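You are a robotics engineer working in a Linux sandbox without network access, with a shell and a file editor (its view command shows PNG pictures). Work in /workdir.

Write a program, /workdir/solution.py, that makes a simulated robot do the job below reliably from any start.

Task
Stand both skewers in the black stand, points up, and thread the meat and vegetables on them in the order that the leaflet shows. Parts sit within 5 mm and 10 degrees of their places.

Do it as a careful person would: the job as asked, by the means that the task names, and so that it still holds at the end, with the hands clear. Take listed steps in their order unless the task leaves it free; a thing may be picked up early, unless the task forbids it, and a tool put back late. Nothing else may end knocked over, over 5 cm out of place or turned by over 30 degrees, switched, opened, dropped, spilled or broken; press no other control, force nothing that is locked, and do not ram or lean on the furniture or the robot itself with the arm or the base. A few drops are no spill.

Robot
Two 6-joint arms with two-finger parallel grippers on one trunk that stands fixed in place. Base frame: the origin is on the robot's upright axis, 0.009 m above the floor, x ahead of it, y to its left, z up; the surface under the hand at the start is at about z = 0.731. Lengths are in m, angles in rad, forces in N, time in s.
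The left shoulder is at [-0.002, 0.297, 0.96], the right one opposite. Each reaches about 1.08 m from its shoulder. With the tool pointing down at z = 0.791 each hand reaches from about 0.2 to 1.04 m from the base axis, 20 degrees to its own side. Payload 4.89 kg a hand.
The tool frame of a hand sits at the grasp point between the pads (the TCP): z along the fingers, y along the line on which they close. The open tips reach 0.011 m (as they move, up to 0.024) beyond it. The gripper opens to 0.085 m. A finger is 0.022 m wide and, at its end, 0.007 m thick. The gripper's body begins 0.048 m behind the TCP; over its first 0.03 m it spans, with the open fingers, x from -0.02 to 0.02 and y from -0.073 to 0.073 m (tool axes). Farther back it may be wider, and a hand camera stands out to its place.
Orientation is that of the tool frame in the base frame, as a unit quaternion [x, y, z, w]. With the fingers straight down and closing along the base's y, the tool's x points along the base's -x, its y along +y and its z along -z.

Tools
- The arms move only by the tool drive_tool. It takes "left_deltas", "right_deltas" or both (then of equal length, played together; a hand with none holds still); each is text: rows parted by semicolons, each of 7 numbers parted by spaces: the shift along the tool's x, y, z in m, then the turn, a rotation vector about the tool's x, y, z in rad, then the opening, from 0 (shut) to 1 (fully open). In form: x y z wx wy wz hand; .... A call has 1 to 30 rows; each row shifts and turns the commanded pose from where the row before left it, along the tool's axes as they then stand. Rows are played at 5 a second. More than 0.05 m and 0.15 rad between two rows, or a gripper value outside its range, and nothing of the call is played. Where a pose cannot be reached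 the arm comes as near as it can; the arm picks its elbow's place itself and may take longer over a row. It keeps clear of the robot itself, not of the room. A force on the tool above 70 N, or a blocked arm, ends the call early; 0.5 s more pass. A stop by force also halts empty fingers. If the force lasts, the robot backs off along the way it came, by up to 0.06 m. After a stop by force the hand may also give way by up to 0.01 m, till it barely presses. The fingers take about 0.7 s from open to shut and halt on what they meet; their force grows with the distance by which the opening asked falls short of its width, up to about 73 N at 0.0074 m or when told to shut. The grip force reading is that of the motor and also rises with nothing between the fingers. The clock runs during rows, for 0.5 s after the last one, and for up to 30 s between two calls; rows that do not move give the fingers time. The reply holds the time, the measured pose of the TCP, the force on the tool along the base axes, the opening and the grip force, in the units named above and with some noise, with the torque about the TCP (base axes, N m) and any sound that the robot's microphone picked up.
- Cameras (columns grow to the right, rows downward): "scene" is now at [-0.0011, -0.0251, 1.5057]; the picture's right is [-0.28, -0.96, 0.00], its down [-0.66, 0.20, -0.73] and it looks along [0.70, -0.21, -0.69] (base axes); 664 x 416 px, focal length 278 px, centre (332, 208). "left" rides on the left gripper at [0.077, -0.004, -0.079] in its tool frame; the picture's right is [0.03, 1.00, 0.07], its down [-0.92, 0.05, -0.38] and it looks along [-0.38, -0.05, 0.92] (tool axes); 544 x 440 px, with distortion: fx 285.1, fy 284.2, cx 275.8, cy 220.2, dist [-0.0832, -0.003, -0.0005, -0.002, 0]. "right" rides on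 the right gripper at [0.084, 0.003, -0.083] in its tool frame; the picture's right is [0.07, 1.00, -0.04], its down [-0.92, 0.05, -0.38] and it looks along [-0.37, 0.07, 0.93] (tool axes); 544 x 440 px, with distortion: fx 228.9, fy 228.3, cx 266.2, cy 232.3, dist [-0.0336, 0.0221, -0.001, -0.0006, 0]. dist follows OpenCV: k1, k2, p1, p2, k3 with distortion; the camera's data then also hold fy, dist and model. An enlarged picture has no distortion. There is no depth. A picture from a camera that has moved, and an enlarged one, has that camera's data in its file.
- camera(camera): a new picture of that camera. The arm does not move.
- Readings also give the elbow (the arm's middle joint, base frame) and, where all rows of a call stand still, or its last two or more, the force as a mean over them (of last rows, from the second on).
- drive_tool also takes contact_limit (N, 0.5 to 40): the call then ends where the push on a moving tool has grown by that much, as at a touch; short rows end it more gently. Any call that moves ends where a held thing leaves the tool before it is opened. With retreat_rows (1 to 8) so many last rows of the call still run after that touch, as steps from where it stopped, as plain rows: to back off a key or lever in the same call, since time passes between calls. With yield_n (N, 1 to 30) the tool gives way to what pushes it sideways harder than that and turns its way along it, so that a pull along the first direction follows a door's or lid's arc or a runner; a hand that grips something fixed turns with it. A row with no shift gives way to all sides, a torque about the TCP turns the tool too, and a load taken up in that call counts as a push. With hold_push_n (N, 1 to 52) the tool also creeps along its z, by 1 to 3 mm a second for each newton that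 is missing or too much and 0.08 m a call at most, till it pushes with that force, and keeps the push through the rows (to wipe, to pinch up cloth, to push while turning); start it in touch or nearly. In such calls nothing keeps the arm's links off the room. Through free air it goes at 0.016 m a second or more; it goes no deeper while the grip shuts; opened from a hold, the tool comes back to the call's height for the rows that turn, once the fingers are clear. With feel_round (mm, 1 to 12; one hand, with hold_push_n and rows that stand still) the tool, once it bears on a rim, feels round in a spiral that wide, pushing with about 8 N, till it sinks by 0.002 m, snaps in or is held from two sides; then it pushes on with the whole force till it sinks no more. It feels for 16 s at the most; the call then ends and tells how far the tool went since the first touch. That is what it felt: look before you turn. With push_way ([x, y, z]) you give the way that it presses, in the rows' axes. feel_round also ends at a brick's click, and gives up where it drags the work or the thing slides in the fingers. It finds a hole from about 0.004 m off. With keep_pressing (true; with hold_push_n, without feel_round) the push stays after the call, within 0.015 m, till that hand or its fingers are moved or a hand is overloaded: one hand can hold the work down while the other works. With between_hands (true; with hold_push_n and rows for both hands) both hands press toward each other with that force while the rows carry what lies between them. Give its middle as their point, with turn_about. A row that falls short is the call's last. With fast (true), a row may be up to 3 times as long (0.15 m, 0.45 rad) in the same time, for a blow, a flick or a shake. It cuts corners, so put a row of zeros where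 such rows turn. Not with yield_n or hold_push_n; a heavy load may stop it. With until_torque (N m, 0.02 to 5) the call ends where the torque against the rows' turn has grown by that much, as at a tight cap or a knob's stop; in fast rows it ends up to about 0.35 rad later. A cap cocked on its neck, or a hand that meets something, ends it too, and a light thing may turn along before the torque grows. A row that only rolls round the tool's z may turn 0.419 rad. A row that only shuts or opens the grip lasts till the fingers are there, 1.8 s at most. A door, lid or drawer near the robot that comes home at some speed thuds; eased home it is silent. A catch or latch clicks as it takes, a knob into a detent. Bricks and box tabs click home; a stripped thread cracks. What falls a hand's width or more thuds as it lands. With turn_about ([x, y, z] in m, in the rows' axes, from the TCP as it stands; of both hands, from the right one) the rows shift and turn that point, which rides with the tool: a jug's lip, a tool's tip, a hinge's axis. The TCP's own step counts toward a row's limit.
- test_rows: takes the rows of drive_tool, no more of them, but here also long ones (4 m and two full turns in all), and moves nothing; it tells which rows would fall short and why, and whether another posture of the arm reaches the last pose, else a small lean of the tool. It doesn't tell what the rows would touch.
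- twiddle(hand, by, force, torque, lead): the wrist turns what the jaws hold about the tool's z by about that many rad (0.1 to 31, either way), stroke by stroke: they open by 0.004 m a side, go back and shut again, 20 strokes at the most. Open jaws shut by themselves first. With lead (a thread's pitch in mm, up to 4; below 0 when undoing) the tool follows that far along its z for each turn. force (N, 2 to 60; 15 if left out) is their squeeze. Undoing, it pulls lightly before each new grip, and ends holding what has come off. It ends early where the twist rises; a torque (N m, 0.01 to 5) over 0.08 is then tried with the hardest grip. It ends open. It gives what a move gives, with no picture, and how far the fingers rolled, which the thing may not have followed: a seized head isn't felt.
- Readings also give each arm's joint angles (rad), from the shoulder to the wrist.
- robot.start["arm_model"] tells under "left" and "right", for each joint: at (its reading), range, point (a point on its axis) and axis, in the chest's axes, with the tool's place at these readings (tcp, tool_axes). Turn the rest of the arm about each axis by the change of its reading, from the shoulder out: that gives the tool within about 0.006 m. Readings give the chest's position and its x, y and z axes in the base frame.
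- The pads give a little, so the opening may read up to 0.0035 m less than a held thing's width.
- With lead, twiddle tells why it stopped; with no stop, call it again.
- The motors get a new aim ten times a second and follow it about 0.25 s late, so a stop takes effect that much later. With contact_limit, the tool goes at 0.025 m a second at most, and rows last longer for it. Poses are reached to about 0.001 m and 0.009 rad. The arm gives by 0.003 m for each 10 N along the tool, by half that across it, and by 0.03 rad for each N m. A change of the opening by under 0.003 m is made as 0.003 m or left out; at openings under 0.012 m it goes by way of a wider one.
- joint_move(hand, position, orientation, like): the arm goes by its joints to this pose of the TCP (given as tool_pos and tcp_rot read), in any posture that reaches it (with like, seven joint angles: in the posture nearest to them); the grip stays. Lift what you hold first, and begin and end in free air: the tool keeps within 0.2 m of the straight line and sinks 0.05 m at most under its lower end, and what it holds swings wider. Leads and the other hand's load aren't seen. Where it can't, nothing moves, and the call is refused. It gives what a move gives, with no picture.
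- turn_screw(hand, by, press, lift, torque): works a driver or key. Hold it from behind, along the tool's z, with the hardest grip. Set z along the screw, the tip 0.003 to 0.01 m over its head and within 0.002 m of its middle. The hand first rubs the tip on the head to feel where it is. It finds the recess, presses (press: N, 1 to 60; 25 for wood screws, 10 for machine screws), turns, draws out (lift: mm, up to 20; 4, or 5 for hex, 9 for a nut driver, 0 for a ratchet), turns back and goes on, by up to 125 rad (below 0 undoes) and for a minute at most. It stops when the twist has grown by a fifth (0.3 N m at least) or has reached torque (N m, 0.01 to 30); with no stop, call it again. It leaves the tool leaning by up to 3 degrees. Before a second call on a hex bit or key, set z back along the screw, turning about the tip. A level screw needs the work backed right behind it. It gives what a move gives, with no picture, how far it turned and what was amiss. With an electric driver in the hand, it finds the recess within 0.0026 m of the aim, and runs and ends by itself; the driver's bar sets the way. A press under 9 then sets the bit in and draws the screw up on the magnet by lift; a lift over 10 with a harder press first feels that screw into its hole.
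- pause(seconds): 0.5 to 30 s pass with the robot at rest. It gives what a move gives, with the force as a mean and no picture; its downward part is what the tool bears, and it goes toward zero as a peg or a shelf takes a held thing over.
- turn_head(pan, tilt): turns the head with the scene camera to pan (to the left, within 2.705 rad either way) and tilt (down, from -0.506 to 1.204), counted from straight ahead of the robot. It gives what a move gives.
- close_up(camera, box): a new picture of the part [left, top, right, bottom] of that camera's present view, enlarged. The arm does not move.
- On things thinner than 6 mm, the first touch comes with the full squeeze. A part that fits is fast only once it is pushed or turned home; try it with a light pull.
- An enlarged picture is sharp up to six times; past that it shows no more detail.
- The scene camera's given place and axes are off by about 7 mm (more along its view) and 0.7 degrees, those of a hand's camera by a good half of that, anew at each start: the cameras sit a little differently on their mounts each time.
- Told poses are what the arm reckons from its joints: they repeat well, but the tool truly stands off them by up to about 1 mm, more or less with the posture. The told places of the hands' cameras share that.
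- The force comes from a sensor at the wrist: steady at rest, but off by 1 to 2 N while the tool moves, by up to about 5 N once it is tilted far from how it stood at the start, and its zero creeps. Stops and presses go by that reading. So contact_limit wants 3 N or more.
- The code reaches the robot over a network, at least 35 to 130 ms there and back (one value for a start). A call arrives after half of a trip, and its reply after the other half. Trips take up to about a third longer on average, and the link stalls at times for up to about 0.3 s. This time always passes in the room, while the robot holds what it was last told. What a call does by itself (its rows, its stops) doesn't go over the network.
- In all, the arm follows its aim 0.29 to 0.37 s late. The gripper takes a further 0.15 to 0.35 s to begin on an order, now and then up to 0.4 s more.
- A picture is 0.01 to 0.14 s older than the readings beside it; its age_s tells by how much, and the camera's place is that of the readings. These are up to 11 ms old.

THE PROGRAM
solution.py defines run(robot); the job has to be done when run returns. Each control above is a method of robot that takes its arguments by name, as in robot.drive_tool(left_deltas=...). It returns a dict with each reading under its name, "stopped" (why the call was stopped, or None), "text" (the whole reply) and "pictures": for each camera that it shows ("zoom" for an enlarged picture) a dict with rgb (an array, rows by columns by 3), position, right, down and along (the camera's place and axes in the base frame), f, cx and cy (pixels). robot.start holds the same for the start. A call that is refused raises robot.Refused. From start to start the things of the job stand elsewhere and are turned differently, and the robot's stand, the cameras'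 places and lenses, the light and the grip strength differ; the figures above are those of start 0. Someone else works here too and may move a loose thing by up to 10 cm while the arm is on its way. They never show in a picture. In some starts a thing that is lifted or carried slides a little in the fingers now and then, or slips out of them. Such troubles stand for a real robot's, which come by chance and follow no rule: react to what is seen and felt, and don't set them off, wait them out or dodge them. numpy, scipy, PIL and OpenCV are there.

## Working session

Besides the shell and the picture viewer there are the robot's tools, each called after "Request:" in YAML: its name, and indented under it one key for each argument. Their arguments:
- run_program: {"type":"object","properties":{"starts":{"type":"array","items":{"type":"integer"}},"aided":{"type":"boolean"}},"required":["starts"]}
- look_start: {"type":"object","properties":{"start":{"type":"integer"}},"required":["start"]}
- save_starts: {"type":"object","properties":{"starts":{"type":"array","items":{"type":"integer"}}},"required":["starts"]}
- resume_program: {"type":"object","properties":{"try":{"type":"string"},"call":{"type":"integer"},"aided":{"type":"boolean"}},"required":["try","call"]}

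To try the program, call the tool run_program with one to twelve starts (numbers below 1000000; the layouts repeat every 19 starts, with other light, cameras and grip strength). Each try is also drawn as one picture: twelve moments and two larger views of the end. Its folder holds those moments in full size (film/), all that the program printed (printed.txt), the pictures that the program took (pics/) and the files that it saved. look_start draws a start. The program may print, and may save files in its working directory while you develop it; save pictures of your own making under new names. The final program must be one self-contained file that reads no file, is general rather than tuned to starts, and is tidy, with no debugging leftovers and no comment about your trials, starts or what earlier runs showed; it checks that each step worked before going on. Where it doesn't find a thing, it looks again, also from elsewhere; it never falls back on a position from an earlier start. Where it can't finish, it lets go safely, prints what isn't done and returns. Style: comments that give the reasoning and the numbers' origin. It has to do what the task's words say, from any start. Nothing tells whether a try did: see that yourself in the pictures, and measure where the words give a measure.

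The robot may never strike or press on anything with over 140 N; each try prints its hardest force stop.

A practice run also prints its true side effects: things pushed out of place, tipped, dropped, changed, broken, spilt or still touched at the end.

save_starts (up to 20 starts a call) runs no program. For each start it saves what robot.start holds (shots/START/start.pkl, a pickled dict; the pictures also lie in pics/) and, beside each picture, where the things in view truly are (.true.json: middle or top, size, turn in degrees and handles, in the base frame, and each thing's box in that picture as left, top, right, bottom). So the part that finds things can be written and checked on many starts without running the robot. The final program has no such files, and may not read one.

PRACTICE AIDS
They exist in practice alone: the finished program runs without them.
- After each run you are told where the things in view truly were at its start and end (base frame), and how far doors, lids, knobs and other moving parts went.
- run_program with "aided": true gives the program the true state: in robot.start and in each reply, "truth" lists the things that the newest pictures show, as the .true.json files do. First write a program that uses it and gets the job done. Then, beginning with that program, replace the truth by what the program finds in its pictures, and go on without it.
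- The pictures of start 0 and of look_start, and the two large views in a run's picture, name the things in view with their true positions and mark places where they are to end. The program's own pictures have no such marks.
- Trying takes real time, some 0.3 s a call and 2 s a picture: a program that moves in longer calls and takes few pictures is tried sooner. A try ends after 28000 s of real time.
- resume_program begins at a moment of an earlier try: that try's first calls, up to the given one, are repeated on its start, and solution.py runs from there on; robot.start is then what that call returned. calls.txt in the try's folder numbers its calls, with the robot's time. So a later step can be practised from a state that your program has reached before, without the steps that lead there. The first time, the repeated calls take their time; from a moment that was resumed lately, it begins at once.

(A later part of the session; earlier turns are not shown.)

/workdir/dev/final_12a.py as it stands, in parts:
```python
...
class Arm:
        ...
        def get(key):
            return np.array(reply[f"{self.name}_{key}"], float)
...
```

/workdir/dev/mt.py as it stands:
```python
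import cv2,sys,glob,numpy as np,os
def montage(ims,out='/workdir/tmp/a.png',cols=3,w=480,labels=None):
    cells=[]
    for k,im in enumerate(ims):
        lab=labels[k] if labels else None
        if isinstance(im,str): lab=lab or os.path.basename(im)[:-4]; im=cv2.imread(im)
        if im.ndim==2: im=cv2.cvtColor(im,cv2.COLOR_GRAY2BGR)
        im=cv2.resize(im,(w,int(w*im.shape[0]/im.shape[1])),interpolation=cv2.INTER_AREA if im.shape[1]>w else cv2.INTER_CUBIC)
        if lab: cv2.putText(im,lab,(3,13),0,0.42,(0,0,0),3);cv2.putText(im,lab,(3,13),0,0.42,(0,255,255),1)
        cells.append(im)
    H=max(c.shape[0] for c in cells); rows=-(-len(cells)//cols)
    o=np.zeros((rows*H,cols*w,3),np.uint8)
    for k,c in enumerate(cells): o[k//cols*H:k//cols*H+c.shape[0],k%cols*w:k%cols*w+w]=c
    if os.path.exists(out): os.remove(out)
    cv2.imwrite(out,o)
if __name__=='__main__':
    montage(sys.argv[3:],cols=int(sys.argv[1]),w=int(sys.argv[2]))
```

View /workdir/runs/049_start701/film.png

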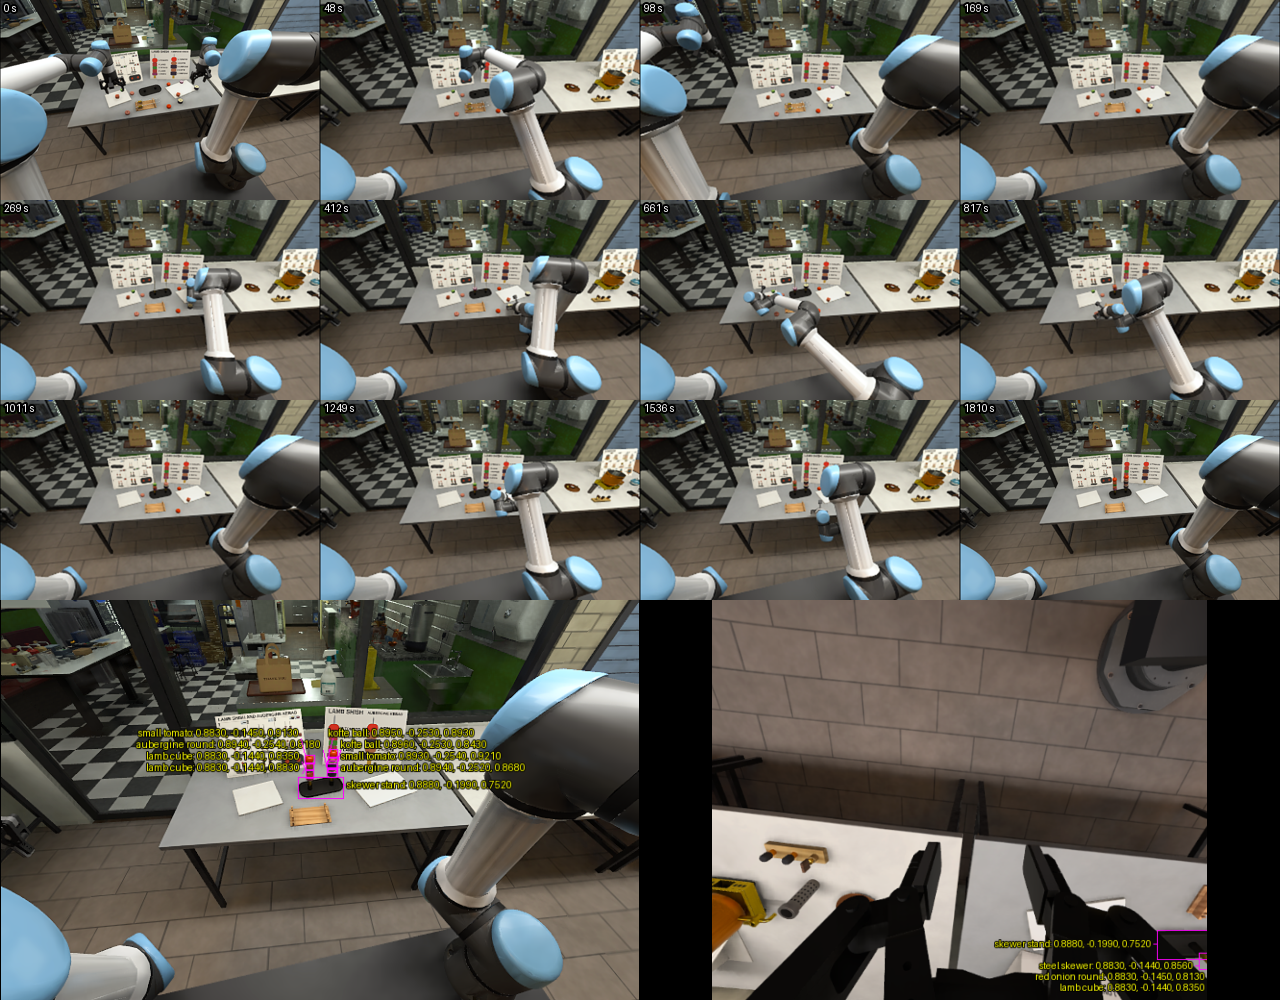

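Request:
run_program:
  starts: [621,712,713,714,715,716,717,718,81234,92345,403456,514567]

```text
start 621: the program ran to its end; ended at 1676 s after 1181 calls; force stops 0; side effects: none; picture: runs/050_start621/film.png
truly, at the start (base frame, m): skewer stand middle [0.878, -0.087, 0.754], turned -101.0 degrees; steel skewer middle [0.693, -0.093, 0.763], turned -169.0 degrees; steel skewer middle [0.752, -0.088, 0.763], turned -169.0 degrees; red onion round middle [0.694, -0.386, 0.744], turned 98.0 degrees; lamb cube middle [0.821, 0.078, 0.76], turned 74.0 degrees; green pepper chunk middle [0.838, -0.311, 0.756], turned 103.0 degrees; lamb cube middle [0.94, 0.351, 0.75], turned 170.0 degrees; small tomato middle [0.975, -0.281, 0.752], turned 83.0 degrees; aubergine round middle [0.905, -0.306, 0.759], turned -100.0 degrees; kofte ball middle [0.704, 0.136, 0.758], turned 168.0 degrees; aubergine round middle [0.873, -0.576, 0.749], turned 162.0 degrees; kofte ball middle [0.773, 0.372, 0.748], turned -130.0 degrees; small tomato middle [0.688, -0.279, 0.752], turned 161.0 degrees; meat board middle [0.787, 0.178, 0.741], turned -107.0 degrees; skewer rest middle [0.72, -0.066, 0.751], turned -85.0 degrees
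truly, at the end (base frame, m): skewer stand middle [0.878, -0.087, 0.754], turned -101.0 degrees; steel skewer middle [0.867, -0.141, 0.858], turned 70.0 degrees; steel skewer middle [0.889, -0.034, 0.858], turned 73.0 degrees; red onion round middle [0.888, -0.033, 0.815], turned 112.0 degrees; lamb cube middle [0.89, -0.035, 0.884], turned 81.0 degrees; green pepper chunk middle [0.89, -0.034, 0.861], turned 167.0 degrees; lamb cube middle [0.889, -0.035, 0.837], turned 168.0 degrees; small tomato middle [0.868, -0.141, 0.923], turned 92.0 degrees; aubergine round middle [0.866, -0.14, 0.82], turned -96.0 degrees; kofte ball middle [0.868, -0.141, 0.895], turned 142.0 degrees; aubergine round middle [0.867, -0.142, 0.87], turned -174.0 degrees; kofte ball middle [0.867, -0.142, 0.845], turned -168.0 degrees; small tomato middle [0.888, -0.033, 0.914], turned 165.0 degrees

start 712: the program ran to its end; ended at 1960 s after 1386 calls; force stops 0; side effects: none; picture: runs/050_start712/film.png
truly, at the start (base frame, m): 
truly, at the end (base frame, m): skewer stand middle [0.837, -0.251, 0.751], turned -86.0 degrees; steel skewer middle [0.833, -0.196, 0.855], turned 66.0 degrees; steel skewer middle [0.841, -0.306, 0.855], turned 60.0 degrees; red onion round middle [0.834, -0.195, 0.812], turned 143.0 degrees; lamb cube middle [0.834, -0.196, 0.882], turned -174.0 degrees; green pepper chunk middle [0.833, -0.196, 0.858], turned 97.0 degrees; lamb cube middle [0.834, -0.196, 0.834], turned -86.0 degrees; small tomato middle [0.833, -0.195, 0.912], turned 69.0 degrees; aubergine round middle [0.84, -0.305, 0.817], turned 42.0 degrees; kofte ball middle [0.84, -0.305, 0.842], turned 54.0 degrees; aubergine round middle [0.841, -0.306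, 0.867], turned -116.0 degrees; kofte ball middle [0.842, -0.306, 0.892], turned 156.0 degrees; small tomato middle [0.842, -0.305, 0.92], turned 165.0 degrees

start 713: the program ran to its end; ended at 1633 s after 1151 calls; force stops 0; side effects: none; picture: runs/050_start713/film.png
truly, at the start (base frame, m): skewer stand middle [0.884, -0.179, 0.754], turned 84.0 degrees; steel skewer middle [0.709, -0.188, 0.763], turned -175.0 degrees; steel skewer middle [0.762, -0.196, 0.763], turned 171.0 degrees; red onion round middle [0.976, -0.553, 0.744], turned -117.0 degrees; lamb cube middle [0.687, -0.009, 0.75], turned 3.0 degrees; green pepper chunk middle [0.891, -0.36, 0.756], turned -155.0 degrees; lamb cube middle [0.729, 0.133, 0.75], turned 73.0 degrees; small tomato middle [0.701, -0.367, 0.752], turned 171.0 degrees; aubergine round middle [0.832, -0.476, 0.759], turned -135.0 degrees; kofte ball middle [0.881, 0.026, 0.758], turned 13.0 degrees; aubergine round middle [0.74, -0.565, 0.759], turned 138.0 degrees; kofte ball middle [0.808, 0.273, 0.748], turned 16.0 degrees; small tomato middle [0.775, -0.421, 0.762], turned 166.0 degrees; vegetable board middle [0.832, -0.473, 0.741], turned -96.0 degrees; skewer rest middle [0.739, -0.163, 0.751], turned -90.0 degrees
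truly, at the end (base frame, m): skewer stand middle [0.884, -0.179, 0.754], turned 84.0 degrees; steel skewer middle [0.891, -0.124, 0.858], turned 72.0 degrees; steel skewer middle [0.878, -0.234, 0.858], turned 65.0 degrees; red onion round middle [0.89, -0.123, 0.815], turned -88.0 degrees; lamb cube middle [0.889, -0.124, 0.837], turned -5.0 degrees; green pepper chunk middle [0.89, -0.124, 0.861], turned 171.0 degrees; lamb cube middle [0.892, -0.124, 0.885], turned 85.0 degrees; small tomato middle [0.89, -0.124, 0.915], turned -170.0 degrees; aubergine round middle [0.877, -0.234, 0.82], turned -121.0 degrees; kofte ball middle [0.879, -0.233, 0.895], turned 1.0 degrees; aubergine round middle [0.877, -0.235, 0.87], turned 166.0 degrees; kofte ball middle [0.877, -0.234, 0.845], turned -25.0 degrees; small tomato middle [0.878, -0.234, 0.923], turned -175.0 degrees

start 714: the program ran to its end; ended at 1862 s after 1328 calls; force stops 0; side effects: none; picture: runs/050_start714/film.png
truly, at the start (base frame, m): skewer stand middle [0.872, -0.002, 0.762], turned -75.0 degrees; steel skewer middle [0.66, -0.064, 0.771], turned -160.0 degrees; steel skewer middle [0.718, -0.049, 0.771], turned -160.0 degrees; red onion round middle [0.693, -0.223, 0.752], turned 72.0 degrees; lamb cube middle [0.946, 0.333, 0.758], turned 93.0 degrees; green pepper chunk middle [0.737, -0.272, 0.76], turned 76.0 degrees; lamb cube middle [0.674, 0.126, 0.758], turned -137.0 degrees; small tomato middle [0.984, -0.215, 0.76], turned 22.0 degrees; aubergine round middle [0.859, -0.362, 0.767], turned 17.0 degrees; kofte ball middle [0.707, 0.308, 0.761], turned 75.0 degrees; aubergine round middle [0.704, -0.502, 0.757], turned 53.0 degrees; kofte ball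 middle [0.775, 0.367, 0.761], turned -47.0 degrees; small tomato middle [0.679, -0.301, 0.76], turned 39.0 degrees; meat board middle [0.84, 0.272, 0.749], turned -64.0 degrees; skewer rest middle [0.683, -0.033, 0.759], turned -75.0 degrees; vegetable board middle [0.865, -0.34, 0.749], turned -78.0 degrees
truly, at the end (base frame, m): skewer stand middle [0.872, -0.002, 0.762], turned -75.0 degrees; steel skewer middle [0.858, 0.051, 0.866], turned 78.0 degrees; steel skewer middle [0.886, -0.055, 0.866], turned 76.0 degrees; red onion round middle [0.857, 0.052, 0.823], turned 112.0 degrees; lamb cube middle [0.857, 0.052, 0.845], turned 109.0 degrees; green pepper chunk middle [0.857, 0.052, 0.869], turned -82.0 degrees; lamb cube middle [0.859, 0.051, 0.893], turned -164.0 degrees; small tomato middle [0.887, -0.056, 0.931], turned 42.0 degrees; aubergine round middle [0.886, -0.055, 0.828], turned 46.0 degrees; kofte ball middle [0.886, -0.054, 0.853], turned -143.0 degrees; aubergine round middle [0.887, -0.056, 0.878], turned 93.0 degrees; kofte ball middle [0.887, -0.054, 0.903], turned -113.0 degrees; small tomato middle [0.859, 0.051, 0.923], turned 79.0 degrees

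start 715: the program ran to its end; ended at 1655 s after 1194 calls; force stops 0; side effects: none; picture: runs/050_start715/film.png
truly, at the start (base frame, m): skewer stand middle [0.896, -0.088, 0.761], turned -102.0 degrees; steel skewer middle [0.669, -0.127, 0.77], turned -168.0 degrees; steel skewer middle [0.739, -0.122, 0.77], turned 12.0 degrees; red onion round middle [0.732, -0.396, 0.751], turned -57.0 degrees; lamb cube middle [0.862, 0.342, 0.757], turned -163.0 degrees; green pepper chunk middle [0.829, -0.603, 0.753], turned 59.0 degrees; lamb cube middle [0.79, -0.005, 0.757], turned 99.0 degrees; small tomato middle [0.694, -0.305, 0.759], turned 154.0 degrees; aubergine round middle [0.975, -0.278, 0.756], turned -70.0 degrees; kofte ball middle [0.962, 0.127, 0.755], turned 127.0 degrees; aubergine round middle [0.899, -0.347, 0.766], turned -62.0 degrees; kofte ball middle [0.738, 0.255, 0.755], turned 120.0 degrees; small tomato middle [0.852, -0.268, 0.769], turned -45.0 degrees; skewer rest middle [0.696, -0.099, 0.758], turned -83.0 degrees; meat board middle [0.844, 0.185, 0.748], turned -98.0 degrees; vegetable board middle [0.872, -0.393, 0.748], turned -80.0 degrees
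truly, at the end (base frame, m): skewer stand middle [0.896, -0.088, 0.761], turned -102.0 degrees; steel skewer middle [0.908, -0.035, 0.865], turned 72.0 degrees; steel skewer middle [0.885, -0.142, 0.865], turned 71.0 degrees; red onion round middle [0.906, -0.034, 0.821], turned -44.0 degrees; lamb cube middle [0.908, -0.034, 0.891], turned 173.0 degrees; green pepper chunk middle [0.907, -0.035, 0.867], turned 80.0 degrees; lamb cube middle [0.907, -0.036, 0.843], turned 79.0 degrees; small tomato middle [0.909, -0.035, 0.921], turned 157.0 degrees; aubergine round middle [0.884, -0.142, 0.876], turned -72.0 degrees; kofte ball middle [0.884, -0.143, 0.901], turned 111.0 degrees; aubergine round middle [0.884, -0.143, 0.826], turned -58.0 degrees; kofte ball middle [0.884, -0.141, 0.851], turned 104.0 degrees; small tomato middle [0.886, -0.142, 0.929], turned -42.0 degrees

start 716: the program ran to its end; ended at 2565 s after 1907 calls; force stops 0; side effects: none; picture: runs/050_start716/film.png
truly, at the start (base frame, m): skewer stand middle [0.878, -0.087, 0.754], turned -101.0 degrees; steel skewer middle [0.693, -0.093, 0.763], turned -169.0 degrees; steel skewer middle [0.752, -0.088, 0.763], turned -169.0 degrees; red onion round middle [0.694, -0.386, 0.744], turned 98.0 degrees; lamb cube middle [0.821, 0.078, 0.76], turned 74.0 degrees; green pepper chunk middle [0.838, -0.311, 0.756], turned 103.0 degrees; lamb cube middle [0.94, 0.351, 0.75], turned 170.0 degrees; small tomato middle [0.975, -0.281, 0.752], turned 83.0 degrees; aubergine round middle [0.905, -0.306, 0.759], turned -100.0 degrees; kofte ball middle [0.704, 0.136, 0.758], turned 168.0 degrees; aubergine round middle [0.873, -0.576, 0.749], turned 162.0 degrees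; kofte ball middle [0.773, 0.372, 0.748], turned -130.0 degrees; small tomato middle [0.688, -0.279, 0.752], turned 161.0 degrees; meat board middle [0.787, 0.178, 0.741], turned -107.0 degrees; vegetable board middle [0.88, -0.376, 0.741], turned -75.0 degrees; skewer rest middle [0.72, -0.066, 0.751], turned -85.0 degrees
truly, at the end (base frame, m): skewer stand middle [0.878, -0.087, 0.754], turned -101.0 degrees; steel skewer middle [0.867, -0.141, 0.858], turned 71.0 degrees; steel skewer middle [0.889, -0.034, 0.858], turned 73.0 degrees; red onion round middle [0.889, -0.034, 0.815], turned 111.0 degrees; lamb cube middle [0.889, -0.034, 0.884], turned 79.0 degrees; green pepper chunk middle [0.89, -0.033, 0.861], turned 170.0 degrees; lamb cube middle [0.889, -0.034, 0.837], turned 168.0 degrees; small tomato middle [0.868, -0.141, 0.923], turned 91.0 degrees; aubergine round middle [0.868, -0.141, 0.87], turned -96.0 degrees; kofte ball middle [0.868, -0.142, 0.895], turned 141.0 degrees; aubergine round middle [0.868, -0.141, 0.82], turned -174.0 degrees; kofte ball middle [0.868, -0.142, 0.845], turned -168.0 degrees; small tomato middle [0.89, -0.034, 0.914], turned 165.0 degrees

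start 717: the program ran to its end; ended at 1899 s after 1370 calls; force stops 0; side effects: none; picture: runs/050_start717/film.png
truly, at the start (base frame, m): skewer stand middle [0.911, -0.098, 0.757], turned -82.0 degrees; steel skewer middle [0.699, -0.029, 0.766], turned -160.0 degrees; steel skewer middle [0.744, -0.041, 0.766], turned -171.0 degrees; red onion round middle [0.694, -0.314, 0.747], turned -47.0 degrees; lamb cube middle [0.815, 0.069, 0.753], turned -11.0 degrees; green pepper chunk middle [0.7, -0.555, 0.749], turned 154.0 degrees; lamb cube middle [0.782, -0.403, 0.763], turned 2.0 degrees; small tomato middle [0.849, 0.296, 0.765], turned 90.0 degrees; aubergine round middle [0.924, -0.404, 0.762], turned -21.0 degrees; kofte ball middle [0.631, -0.035, 0.751], turned 92.0 degrees; aubergine round middle [0.669, -0.476, 0.752], turned 67.0 degrees; kofte ball middle [0.8, 0.222, 0.761], turned 130.0 degrees; small tomato middle [0.7, -0.25, 0.755], turned -173.0 degrees; skewer rest middle [0.72, -0.008, 0.754], turned -92.0 degrees; meat board middle [0.845, 0.233, 0.744], turned -93.0 degrees; vegetable board middle [0.853, -0.395, 0.744], turned -78.0 degrees
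truly, at the end (base frame, m): skewer stand middle [0.911, -0.098, 0.757], turned -82.0 degrees; steel skewer middle [0.919, -0.152, 0.861], turned 70.0 degrees; steel skewer middle [0.903, -0.044, 0.861], turned 72.0 degrees; red onion round middle [0.902, -0.043, 0.818], turned -43.0 degrees; lamb cube middle [0.902, -0.044, 0.887], turned 10.0 degrees; green pepper chunk middle [0.902, -0.043, 0.864], turned -172.0 degrees; lamb cube middle [0.903, -0.044, 0.84], turned 9.0 degrees; small tomato middle [0.92, -0.153, 0.926], turned 63.0 degrees; aubergine round middle [0.918, -0.152, 0.823], turned -2.0 degrees; kofte ball middle [0.918, -0.152, 0.848], turned 81.0 degrees; aubergine round middle [0.919, -0.152, 0.873], turned 95.0 degrees; kofte ball middle [0.92, -0.152, 0.898], turned 103.0 degrees; small tomato middle [0.904, -0.044, 0.917], turned -154.0 degrees

start 718: the program ran to its end; ended at 1927 s after 1429 calls; force stops 0; side effects: none; picture: runs/050_start718/film.png
truly, at the start (base frame, m): skewer stand middle [0.879, -0.196, 0.755], turned -93.0 degrees; steel skewer middle [0.628, -0.305, 0.764], turned 165.0 degrees; steel skewer middle [0.693, -0.308, 0.764], turned -179.0 degrees; red onion round middle [0.804, 0.167, 0.755], turned 160.0 degrees; lamb cube middle [0.616, 0.01, 0.751], turned -170.0 degrees; green pepper chunk middle [0.66, -0.451, 0.747], turned 90.0 degrees; lamb cube middle [0.683, 0.02, 0.751], turned 77.0 degrees; small tomato middle [0.642, -0.562, 0.753], turned -65.0 degrees; aubergine round middle [0.883, -0.636, 0.76], turned -134.0 degrees; kofte ball middle [0.997, 0.041, 0.749], turned -80.0 degrees; aubergine round middle [0.908, -0.568, 0.76], turned 39.0 degrees; kofte ball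 middle [0.807, -0.464, 0.759], turned -177.0 degrees; small tomato middle [0.963, -0.364, 0.753], turned -5.0 degrees; skewer rest middle [0.665, -0.281, 0.752], turned -95.0 degrees; meat board middle [0.875, 0.088, 0.742], turned -91.0 degrees; vegetable board middle [0.854, -0.556, 0.742], turned -105.0 degrees
truly, at the end (base frame, m): skewer stand middle [0.879, -0.196, 0.755], turned -93.0 degrees; steel skewer middle [0.883, -0.141, 0.859], turned 71.0 degrees; steel skewer middle [0.876, -0.251, 0.859], turned 64.0 degrees; red onion round middle [0.883, -0.141, 0.815], turned 141.0 degrees; lamb cube middle [0.884, -0.142, 0.885], turned 177.0 degrees; green pepper chunk middle [0.884, -0.141, 0.861], turned 84.0 degrees; lamb cube middle [0.883, -0.142, 0.837], turned 89.0 degrees; small tomato middle [0.877, -0.25, 0.924], turned -28.0 degrees; aubergine round middle [0.877, -0.251, 0.871], turned -107.0 degrees; kofte ball middle [0.877, -0.25, 0.846], turned -92.0 degrees; aubergine round middle [0.877, -0.25, 0.821], turned 66.0 degrees; kofte ball middle [0.878, -0.25, 0.896], turned -160.0 degrees; small tomato middle [0.883, -0.141, 0.915], turned 6.0 degrees

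start 81234: the program ran to its end; ended at 1938 s after 1433 calls; force stops 0; side effects: none; picture: runs/050_start81234/film.png
truly, at the start (base frame, m): 
truly, at the end (base frame, m): skewer stand middle [0.836, -0.251, 0.751], turned -86.0 degrees; steel skewer middle [0.832, -0.197, 0.855], turned 67.0 degrees; steel skewer middle [0.841, -0.306, 0.855], turned 59.0 degrees; red onion round middle [0.832, -0.198, 0.812], turned 44.0 degrees; lamb cube middle [0.834, -0.197, 0.882], turned -174.0 degrees; green pepper chunk middle [0.833, -0.197, 0.858], turned 97.0 degrees; lamb cube middle [0.833, -0.197, 0.834], turned -87.0 degrees; small tomato middle [0.833, -0.197, 0.912], turned 69.0 degrees; aubergine round middle [0.839, -0.305, 0.817], turned 43.0 degrees; kofte ball middle [0.839, -0.306, 0.842], turned 55.0 degrees; aubergine round middle [0.84, -0.306, 0.867], turned -106.0 degrees; kofte ball middle [0.842, -0.307, 0.892], turned 156.0 degrees; small tomato middle [0.842, -0.306, 0.92], turned 165.0 degrees

start 92345: the program ran to its end; ended at 2222 s after 1660 calls; force stops 0; side effects: none; picture: runs/050_start92345/film.png
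truly, at the start (base frame, m): skewer stand middle [0.894, -0.078, 0.75], turned -85.0 degrees; steel skewer middle [0.655, -0.106, 0.759], turned 174.0 degrees; steel skewer middle [0.713, -0.118, 0.759], turned 174.0 degrees; red onion round middle [0.753, -0.331, 0.75], turned 161.0 degrees; lamb cube middle [0.919, 0.082, 0.75], turned -19.0 degrees; green pepper chunk middle [0.916, -0.232, 0.742], turned 17.0 degrees; lamb cube middle [0.833, 0.235, 0.756], turned 179.0 degrees; small tomato middle [0.862, -0.574, 0.748], turned 75.0 degrees; aubergine round middle [0.998, -0.392, 0.745], turned 154.0 degrees; kofte ball middle [0.676, 0.062, 0.744], turned 158.0 degrees; aubergine round middle [0.712, -0.42, 0.745], turned -101.0 degrees; kofte ball middle [0.93, 0.297, 0.744], turned -80.0 degrees; small tomato middle [0.881, -0.456, 0.758], turned -32.0 degrees; meat board middle [0.82, 0.173, 0.737], turned -95.0 degrees; skewer rest middle [0.689, -0.088, 0.747], turned -101.0 degrees; vegetable board middle [0.838, -0.385, 0.737], turned -74.0 degrees
truly, at the end (base frame, m): skewer stand middle [0.894, -0.078, 0.75], turned -85.0 degrees; steel skewer middle [0.89, -0.023, 0.854], turned 74.0 degrees; steel skewer middle [0.899, -0.132, 0.854], turned 94.0 degrees; red onion round middle [0.891, -0.023, 0.81], turned 10.0 degrees; lamb cube middle [0.89, -0.023, 0.88], turned 0.0 degrees; green pepper chunk middle [0.89, -0.022, 0.856], turned 4.0 degrees; lamb cube middle [0.89, -0.023, 0.832], turned -176.0 degrees; small tomato middle [0.89, -0.023, 0.91], turned 115.0 degrees; aubergine round middle [0.9, -0.133, 0.816], turned 179.0 degrees; kofte ball middle [0.9, -0.133, 0.89], turned 143.0 degrees; aubergine round middle [0.9, -0.132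, 0.865], turned -77.0 degrees; kofte ball middle [0.899, -0.131, 0.84], turned -110.0 degrees; small tomato middle [0.899, -0.133, 0.918], turned -8.0 degrees

start 403456: the program ran to its end; ended at 1669 s after 1200 calls; force stops 0; side effects: none; picture: runs/050_start403456/film.png
truly, at the start (base frame, m): skewer stand middle [0.884, -0.179, 0.754], turned 84.0 degrees; steel skewer middle [0.709, -0.188, 0.763], turned -175.0 degrees; steel skewer middle [0.762, -0.196, 0.763], turned 171.0 degrees; red onion round middle [0.976, -0.553, 0.744], turned -117.0 degrees; lamb cube middle [0.687, -0.009, 0.75], turned 3.0 degrees; green pepper chunk middle [0.891, -0.36, 0.756], turned -155.0 degrees; lamb cube middle [0.729, 0.133, 0.75], turned 73.0 degrees; small tomato middle [0.701, -0.367, 0.752], turned 171.0 degrees; aubergine round middle [0.832, -0.476, 0.759], turned -135.0 degrees; kofte ball middle [0.881, 0.026, 0.758], turned 13.0 degrees; aubergine round middle [0.74, -0.565, 0.759], turned 138.0 degrees; kofte ball middle [0.808, 0.273, 0.748], turned 16.0 degrees; small tomato middle [0.775, -0.421, 0.762], turned 166.0 degrees; skewer rest middle [0.739, -0.163, 0.751], turned -90.0 degrees; vegetable board middle [0.832, -0.473, 0.741], turned -96.0 degrees
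truly, at the end (base frame, m): skewer stand middle [0.884, -0.179, 0.754], turned 84.0 degrees; steel skewer middle [0.891, -0.124, 0.858], turned 72.0 degrees; steel skewer middle [0.878, -0.234, 0.858], turned 65.0 degrees; red onion round middle [0.892, -0.125, 0.815], turned -88.0 degrees; lamb cube middle [0.891, -0.124, 0.837], turned -4.0 degrees; green pepper chunk middle [0.89, -0.125, 0.861], turned 171.0 degrees; lamb cube middle [0.891, -0.125, 0.885], turned 86.0 degrees; small tomato middle [0.891, -0.124, 0.915], turned -169.0 degrees; aubergine round middle [0.878, -0.233, 0.82], turned -116.0 degrees; kofte ball middle [0.879, -0.234, 0.895], turned -3.0 degrees; aubergine round middle [0.878, -0.233, 0.87], turned 166.0 degrees; kofte ball middle [0.878, -0.233, 0.845], turned -24.0 degrees; small tomato middle [0.878, -0.235, 0.923], turned 180.0 degrees

start 514567: the program ran to its end; ended at 1757 s after 1261 calls; force stops 0; side effects: none; picture: runs/050_start514567/film.png
truly, at the start (base frame, m): 
truly, at the end (base frame, m): skewer stand middle [0.837, -0.251, 0.751], turned -86.0 degrees; steel skewer middle [0.833, -0.196, 0.855], turned 67.0 degrees; steel skewer middle [0.841, -0.306, 0.855], turned 60.0 degrees; red onion round middle [0.834, -0.196, 0.812], turned 143.0 degrees; lamb cube middle [0.833, -0.197, 0.881], turned -174.0 degrees; green pepper chunk middle [0.833, -0.196, 0.858], turned 95.0 degrees; lamb cube middle [0.833, -0.196, 0.834], turned -85.0 degrees; small tomato middle [0.833, -0.197, 0.911], turned 69.0 degrees; aubergine round middle [0.84, -0.306, 0.817], turned 42.0 degrees; kofte ball middle [0.841, -0.305, 0.842], turned 55.0 degrees; aubergine round middle [0.84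, -0.306, 0.867], turned -113.0 degrees; kofte ball middle [0.842, -0.306, 0.892], turned 156.0 degrees; small tomato middle [0.841, -0.307, 0.92], turned 164.0 degrees
```

```bash
cd /workdir; cat > dev/au.py <<'E'
import glob,re,sys,itertools
for d in sorted(glob.glob('/workdir/runs/049_*')+glob.glob('/workdir/runs/050_*')):
    C=[l.split() for l in open(d+'/calls.txt')]
    s=''.join({'close_up':'c','drive_tool':'d','joint_move':'j','pause':'p','turn_head':'h'}.get(c[3],'?') for c in C)
    extra={' '.join(c[4:]) for c in C if len(c)>4}
    S=[m.start() for m in re.finditer('cccc',s)]
    out=[]
    for a,b in zip(S,S[1:]+[len(s)]):
        seg=s[a:b]; t=re.sub('(d+p+)+','P',seg); 
        after=t[t.index('P'):] if 'P' in t else ''
        out.append('%d:%s'%(a+1,'%dP%d'%(t[:t.index('P')].count('c'),after.count('c')) + ('+P'*(after.count('P')-1)) if after else t.count('c')))
    odd=[o for o in out[:-1] if o.split(':')[1] not in('8P6','10')]
    print(d.split('start')[1],len(S),odd,extra or '')
E
python dev/au.py
```

```text
700 13 [] 
701 13 [] 
702 13 [] 
703 13 [] 
704 13 [] 
705 13 [] 
706 15 ['133:5', '140:7', '154:22P6'] 
707 17 ['628:7', '642:7', '656:21', '714:22P6', '992:8P0'] 
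708 14 ['797:7'] 
709 13 [] 
710 13 [] 
711 13 [] 
403456 13 [] 
514567 13 [] 
621 13 [] 
712 14 ['79:7', '126:24'] 
713 13 [] 
714 13 [] 
715 13 [] 
716 13 [] 
717 13 [] 
718 13 [] 
81234 13 [] 
92345 15 ['122:7', '170:22P6', '1031:7'] 
```

```bash
cd /workdir/dev; cat > au2.py <<'E'
import glob,sys,cv2
from mt import montage
ims=[];L=[]
a=sys.argv[1:]
for run,c0,c1 in zip(a[::3],a[1::3],a[2::3]):
    d=glob.glob('/workdir/runs/'+run)[0]
    C=[l.split() for l in open(d+'/calls.txt')]
    print(run,' '.join(c[0]+c[3][0] if c[3]=='close_up' else c[3][0] for c in C if int(c0)<=int(c[0])<=int(c1)))
E
python au2.py 049_start706 133 300 049_start707 628 860 049_start707 992 1015 049_start707 1150 1230 049_start708 797 835 050_start712 79 270 050_start92345 122 185 050_start92345 1031 1070 | sed -E 's/(d d p p (p )*){3,}/[pinch] /g; s/(j d [0-9]+c ){4,}/[looks] /g'; ls ../runs/049_start706/pics | grep png | sed -n 20,60p | tr '\n' ' '
```

```text
049_start706 133c 134c 135c 136c 137c d d 140c 141c 142c 143c 144c j d 147c j d 150c d d j 154c 155c 156c 157c [looks] j [looks] j 202c j d 205c j d 208c j d 211c d [pinch] d d
049_start707 628c 629c 630c 631c 632c j d 635c j d 638c d d j 642c 643c 644c 645c 646c j d 649c j d 652c d d j 656c 657c 658c 659c [looks] j [looks] j 704c j d 707c j d 710c d d j 714c 715c 716c 717c [looks] j [looks] j 762c j d 765c j d 768c j d 771c d [pinch] d
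049_start707 992c 993c 994c 995c 996c j d 999c j d 1002c j d 1005c d d d p p d d p p d
049_start707 [pinch] d d p p
049_start708 797c 798c 799c 800c 801c j d 804c j d 807c d d j 811c 812c 813c 814c 815c j d 818c j d 821c j d 824c d d d p p d d p p d d
050_start712 79c 80c 81c 82c 83c j d 86c j d 89c d d d d d d d j 98c 99c 100c 101c 102c j d 105c j d 108c d d d d d d d d 117c 118c 119c d d d d d j 126c 127c 128c 129c [looks] j [looks] j 174c j d 177c j d 180c d d d d d d d 188c 189c 190c d d d d d j 197c 198c 199c 200c 201c j d 204c j d 207c j d 210c d [pinch] d d p p
050_start92345 122c 123c 124c 125c 126c j d 129c j d 132c d d d d d d d d j 142c 143c 144c 145c 146c j d 149c j d 152c d d d d d d d d 161c 162c 163c d d d d d j 170c 171c 172c 173c j d 176c j d 179c j d 182c j d 185c
050_start92345 1031c 1032c 1033c 1034c 1035c j d 1038c j d 1041c d d j 1045c 1046c 1047c 1048c 1049c j d 1052c j d 1055c j d 1058c d d d p p d d p p d d p
088_zoom.png 091_zoom.png 095_zoom.png 098_zoom.png 101_zoom.png 102_zoom.png 103_zoom.png 104_zoom.png 105_zoom.png 109_zoom.png 1103_zoom.png 1105_zoom.png 1109_zoom.png 1110_zoom.png 1113_zoom.png 1116_zoom.png 1124_zoom.png 1125_zoom.png 1126_zoom.png 1127_zoom.png 1128_zoom.png 112_zoom.png 1131_zoom.png 1134_zoom.png 1137_zoom.png 124_zoom.png 125_zoom.png 126_zoom.png 1275_zoom.png 1277_zoom.png 1282_zoom.png 1283_zoom.png 1286_zoom.png 1289_zoom.png 1297_zoom.png 1298_zoom.png 1299_zoom.png 1300_zoom.png 1301_zoom.png 1304_zoom.png 1307_zoom.png 
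```

```bash
cd /workdir/dev; cat > au3.py <<'E'
import glob,sys,cv2
from mt import montage
ims=[];L=[]
for x in sys.argv[3:]:
    if 'start' in x: d=glob.glob('/workdir/runs/'+x)[0]; continue
    ims.append(cv2.imread(d+'/pics/%03d_zoom.png'%int(x))); L.append(d.split('start')[1]+' #'+x)
montage(ims,cols=int(sys.argv[1]),w=int(sys.argv[2]),labels=L)
E
python au3.py 4 400 049_start706 133 136 147 150 205 208 211 202 049_start707 628 635 649 707 765 1002 1005 992 049_start708 804 818 050_start92345 1038 1052; ls ../runs/049_start707/pics | grep png | sed 's/_zoom.png//' | sort -n | awk '$1>1000 && $1<1500' | tr '\n' ' '
```

```text
1037 1039 1043 1044 1047 1050 1059 1060 1061 1062 1063 1066 1069 1072 1311 1312 1313 1314 1315 1318 1321 1325 1414 1416 1420 1421 1424 1427 1435 1436 1437 1438 1439 1442 1445 1448 [ WARN:0@0.008] global loadsave.cpp:275 findDecoder imread_('/workdir/runs/049_start706/pics/133_zoom.png'): can't open/read file: check file path/integrity
[ WARN:0@0.021] global loadsave.cpp:275 findDecoder imread_('/workdir/runs/049_start706/pics/147_zoom.png'): can't open/read file: check file path/integrity
[ WARN:0@0.021] global loadsave.cpp:275 findDecoder imread_('/workdir/runs/049_start706/pics/150_zoom.png'): can't open/read file: check file path/integrity
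[ WARN:0@0.060] global loadsave.cpp:275 findDecoder imread_('/workdir/runs/049_start707/pics/628_zoom.png'): can't open/read file: check file path/integrity
[ WARN:0@0.060] global loadsave.cpp:275 findDecoder imread_('/workdir/runs/049_start707/pics/635_zoom.png'): can't open/read file: check file path/integrity
[ WARN:0@0.060] global loadsave.cpp:275 findDecoder imread_('/workdir/runs/049_start707/pics/649_zoom.png'): can't open/read file: check file path/integrity
[ WARN:0@0.060] global loadsave.cpp:275 findDecoder imread_('/workdir/runs/049_start707/pics/707_zoom.png'): can't open/read file: check file path/integrity
[ WARN:0@0.060] global loadsave.cpp:275 findDecoder imread_('/workdir/runs/049_start707/pics/765_zoom.png'): can't open/read file: check file path/integrity
[ WARN:0@0.060] global loadsave.cpp:275 findDecoder imread_('/workdir/runs/049_start707/pics/1002_zoom.png'): can't open/read file: check file path/integrity
[ WARN:0@0.060] global loadsave.cpp:275 findDecoder imread_('/workdir/runs/049_start707/pics/1005_zoom.png'): can't open/read file: check file path/integrity
[ WARN:0@0.060] global loadsave.cpp:275 findDecoder imread_('/workdir/runs/049_start707/pics/992_zoom.png'): can't open/read file: check file path/integrity
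[ WARN:0@0.060] global loadsave.cpp:275 findDecoder imread_('/workdir/runs/049_start708/pics/804_zoom.png'): can't open/read file: check file path/integrity
[ WARN:0@0.060] global loadsave.cpp:275 findDecoder imread_('/workdir/runs/049_start708/pics/818_zoom.png'): can't open/read file: check file path/integrity
[ WARN:0@0.060] global loadsave.cpp:275 findDecoder imread_('/workdir/runs/050_start92345/pics/1038_zoom.png'): can't open/read file: check file path/integrity
[ WARN:0@0.060] global loadsave.cpp:275 findDecoder imread_('/workdir/runs/050_start92345/pics/1052_zoom.png'): can't open/read file: check file path/integrity
Traceback (most recent call last):
  File "/workdir/dev/au3.py", line 7, in <module>
    montage(ims,cols=int(sys.argv[1]),w=int(sys.argv[2]),labels=L)
    ~~~~~~~^^^^^^^^^^^^^^^^^^^^^^^^^^^^^^^^^^^^^^^^^^^^^^^^^^^^^^^
  File "/workdir/dev/mt.py", line 7, in montage
    if im.ndim==2: im=cv2.cvtColor(im,cv2.COLOR_GRAY2BGR)
       ^^^^^^^
AttributeError: 'NoneType' object has no attribute 'ndim'
```

View /workdir/tmp/a.png

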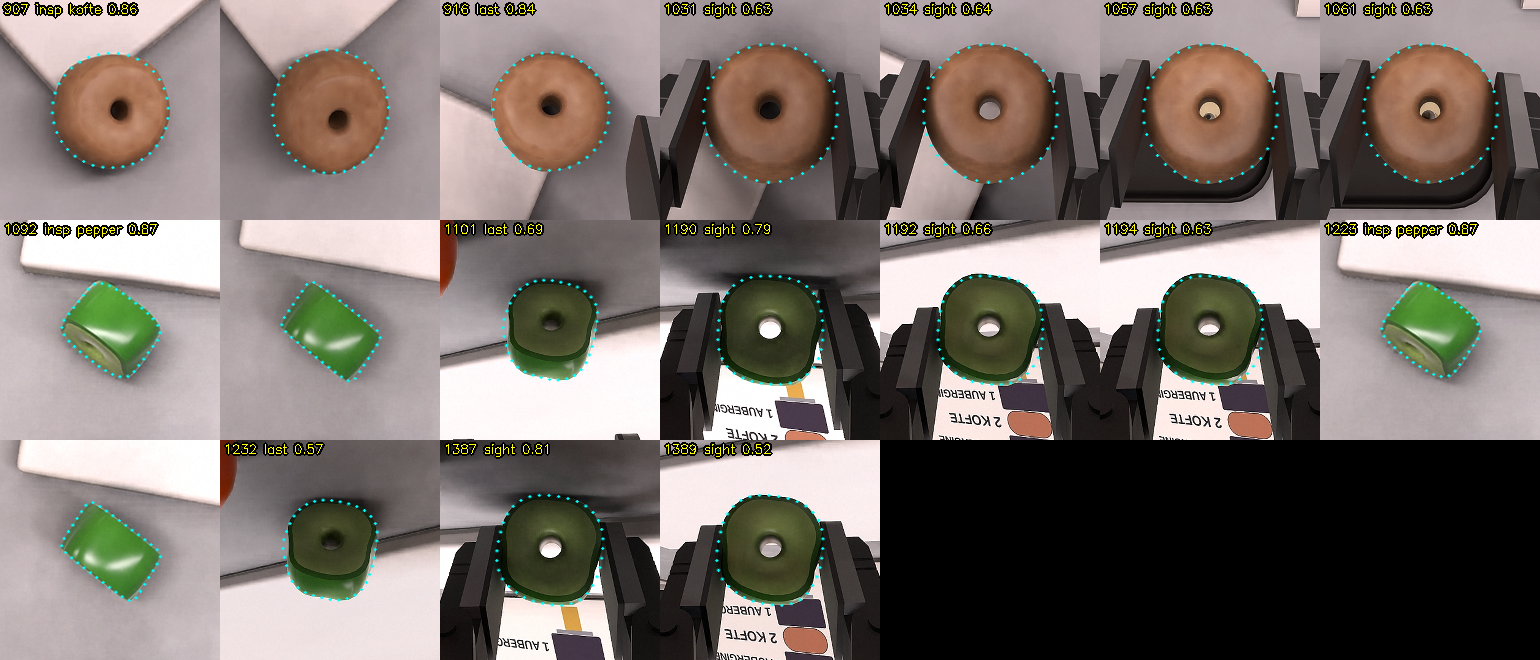

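```bash
cd /workdir/dev; cat > au3.py <<'E'
import glob,sys,cv2
from mt import montage
ims=[];L=[]
for x in sys.argv[3:]:
    if 'start' in x:
        d=glob.glob('/workdir/runs/'+x)[0]
        P=sorted(glob.glob(d+'/pics/*_zoom.png'),key=lambda f:int(f.split('/')[-1].split('_')[0]))
        N=[l.split()[0] for l in open(d+'/calls.txt') if 'close_up' in l]; assert len(N)==len(P); M=dict(zip(N,P)); continue
    ims.append(cv2.imread(M[x])); L.append(d.split('start')[1]+' #'+x)
montage(ims,cols=int(sys.argv[1]),w=int(sys.argv[2]),labels=L)
E
python au3.py 4 400 049_start706 133 136 147 150 205 208 211 202 049_start707 628 635 649 707 765 1002 1005 992 049_start708 804 818 050_start92345 1038 1052;  grep close_up ../runs/049_start707/calls.txt | awk '$1>1000 && $1<1400 {printf "%s ",$1}'
```

```text
1002 1005 1241 1242 1243 1244 1245 1248 1251 1254 1342 1344 1348 1349 1352 1355 1363 1364 1365 1366 1367 1370 1373 1376 
```

View /workdir/tmp/a.png

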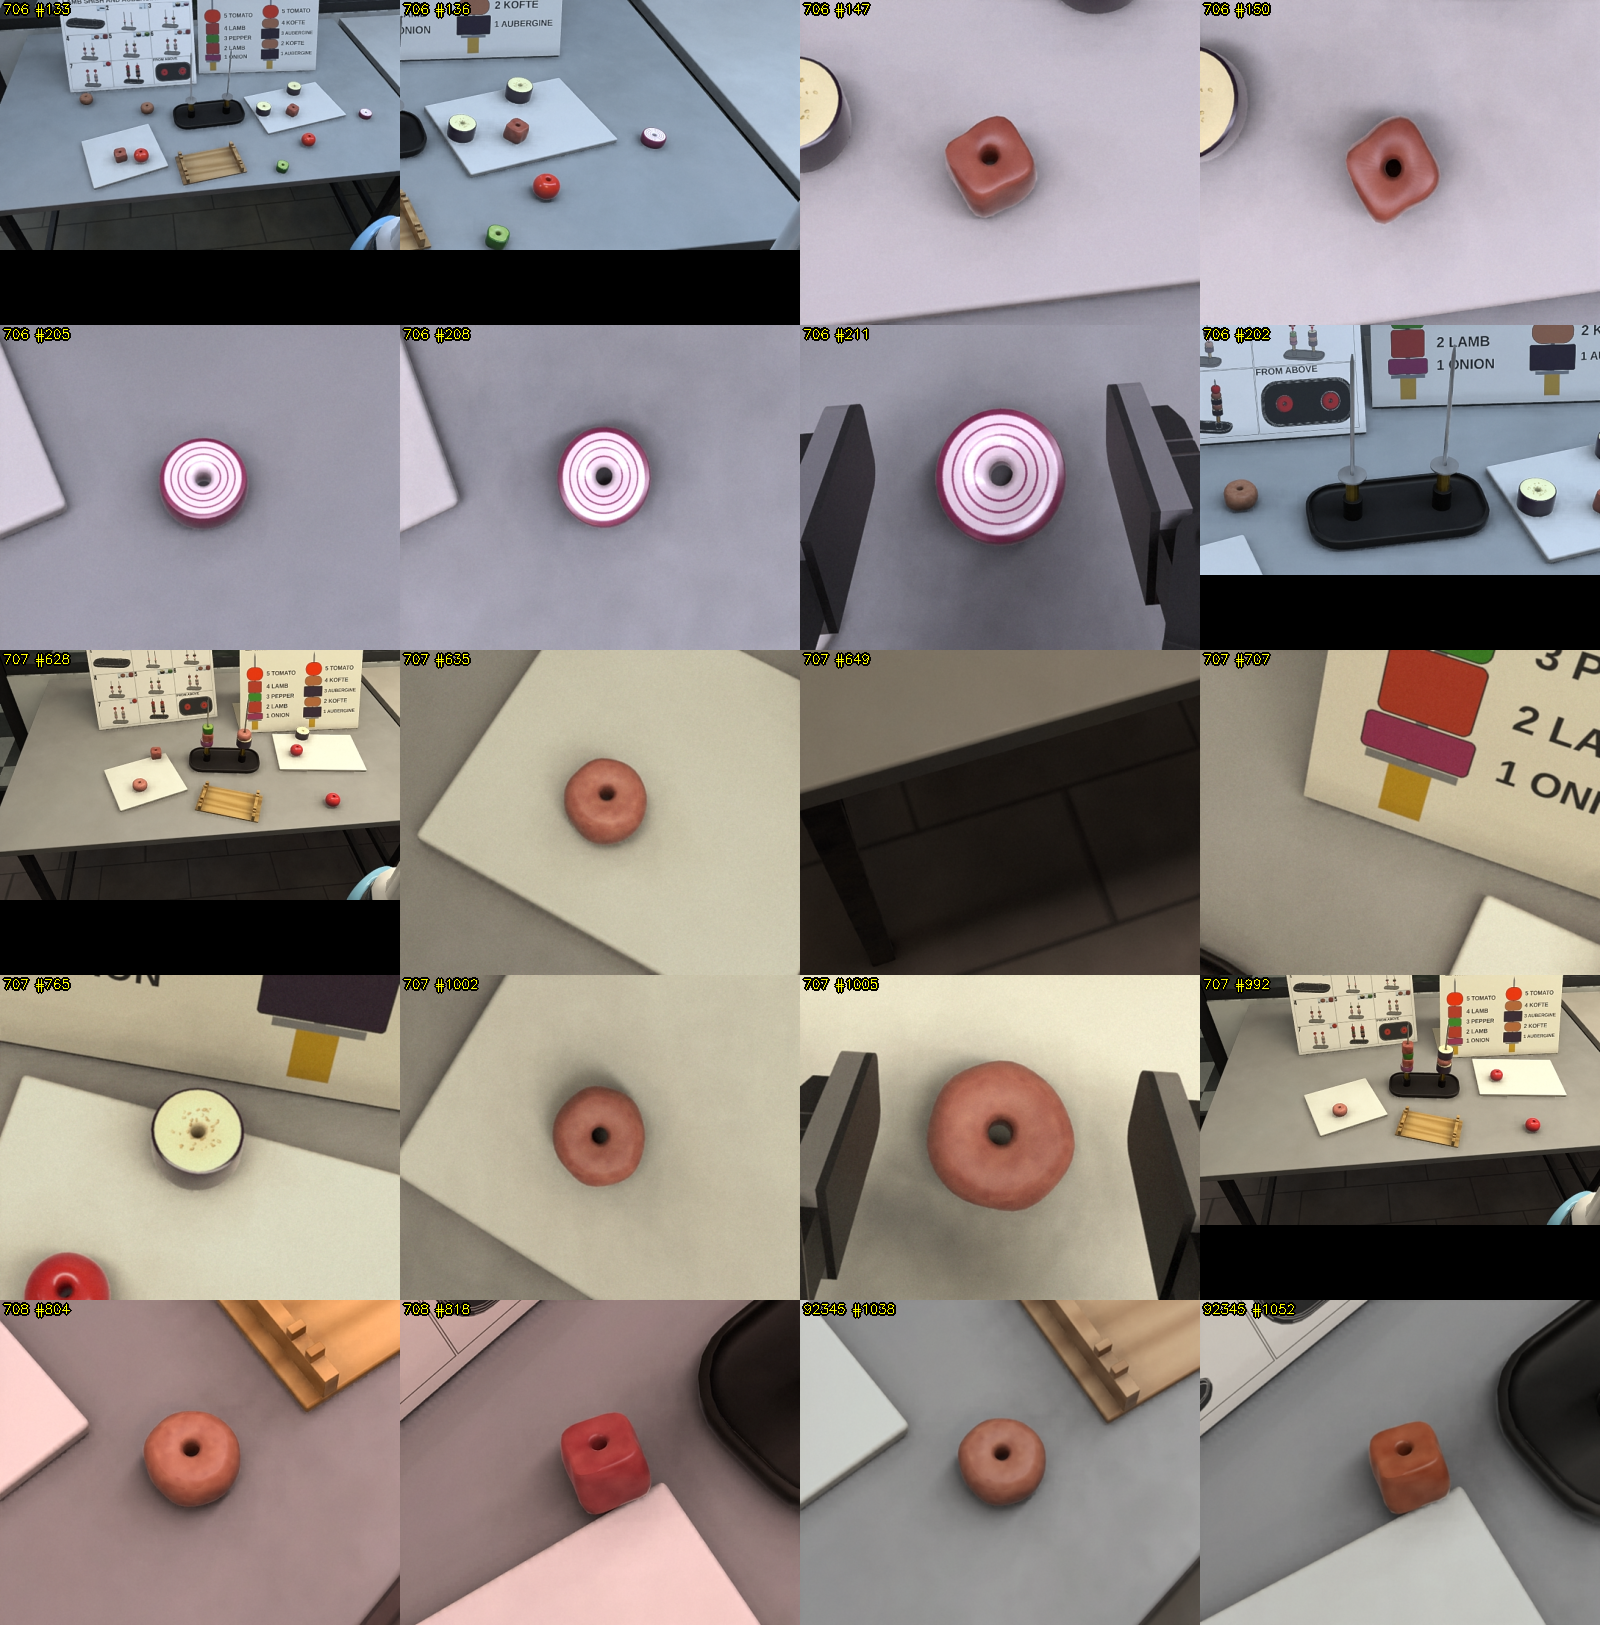

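```bash
cd /workdir/dev; python au3.py 4 400 049_start707 993 1242 1248 1254 050_start712 81 89 100 108 050_start92345 124 132 144 152; sed -n '89,98p' ../runs/050_start712/calls.txt | tr '\n' ';'; echo; sed -n '108,117p' ../runs/050_start712/calls.txt | tr '\n' ';'; echo; sed -n '132,142p' ../runs/050_start92345/calls.txt | tr '\n' ';'; echo;  sed -n '152,162p' ../runs/050_start92345/calls.txt | tr '\n' ';'
```

```text
89 141.5 s close_up;90 142.7 s drive_tool;91 145.2 s drive_tool;92 147.6 s drive_tool;93 149.6 s drive_tool;94 151.7 s drive_tool;95 153.5 s drive_tool;96 157.0 s drive_tool;97 161.1 s joint_move;98 161.1 s close_up;
108 175.3 s close_up;109 176.6 s drive_tool;110 179.2 s drive_tool;111 181.5 s drive_tool;112 183.2 s drive_tool;113 187.4 s drive_tool;114 194.1 s drive_tool;115 195.5 s drive_tool;116 198.0 s drive_tool;117 198.1 s close_up;
132 213.4 s close_up;133 214.5 s drive_tool;134 217.0 s drive_tool;135 219.3 s drive_tool;136 221.0 s drive_tool;137 222.7 s drive_tool;138 225.6 s drive_tool;139 227.7 s drive_tool;140 229.4 s drive_tool;141 233.7 s joint_move;142 233.8 s close_up;
152 247.3 s close_up;153 248.5 s drive_tool;154 251.0 s drive_tool;155 253.5 s drive_tool;156 255.2 s drive_tool;157 259.1 s drive_tool;158 265.8 s drive_tool;159 267.8 s drive_tool;160 270.2 s drive_tool;161 270.3 s close_up;162 270.3 s close_up;
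```

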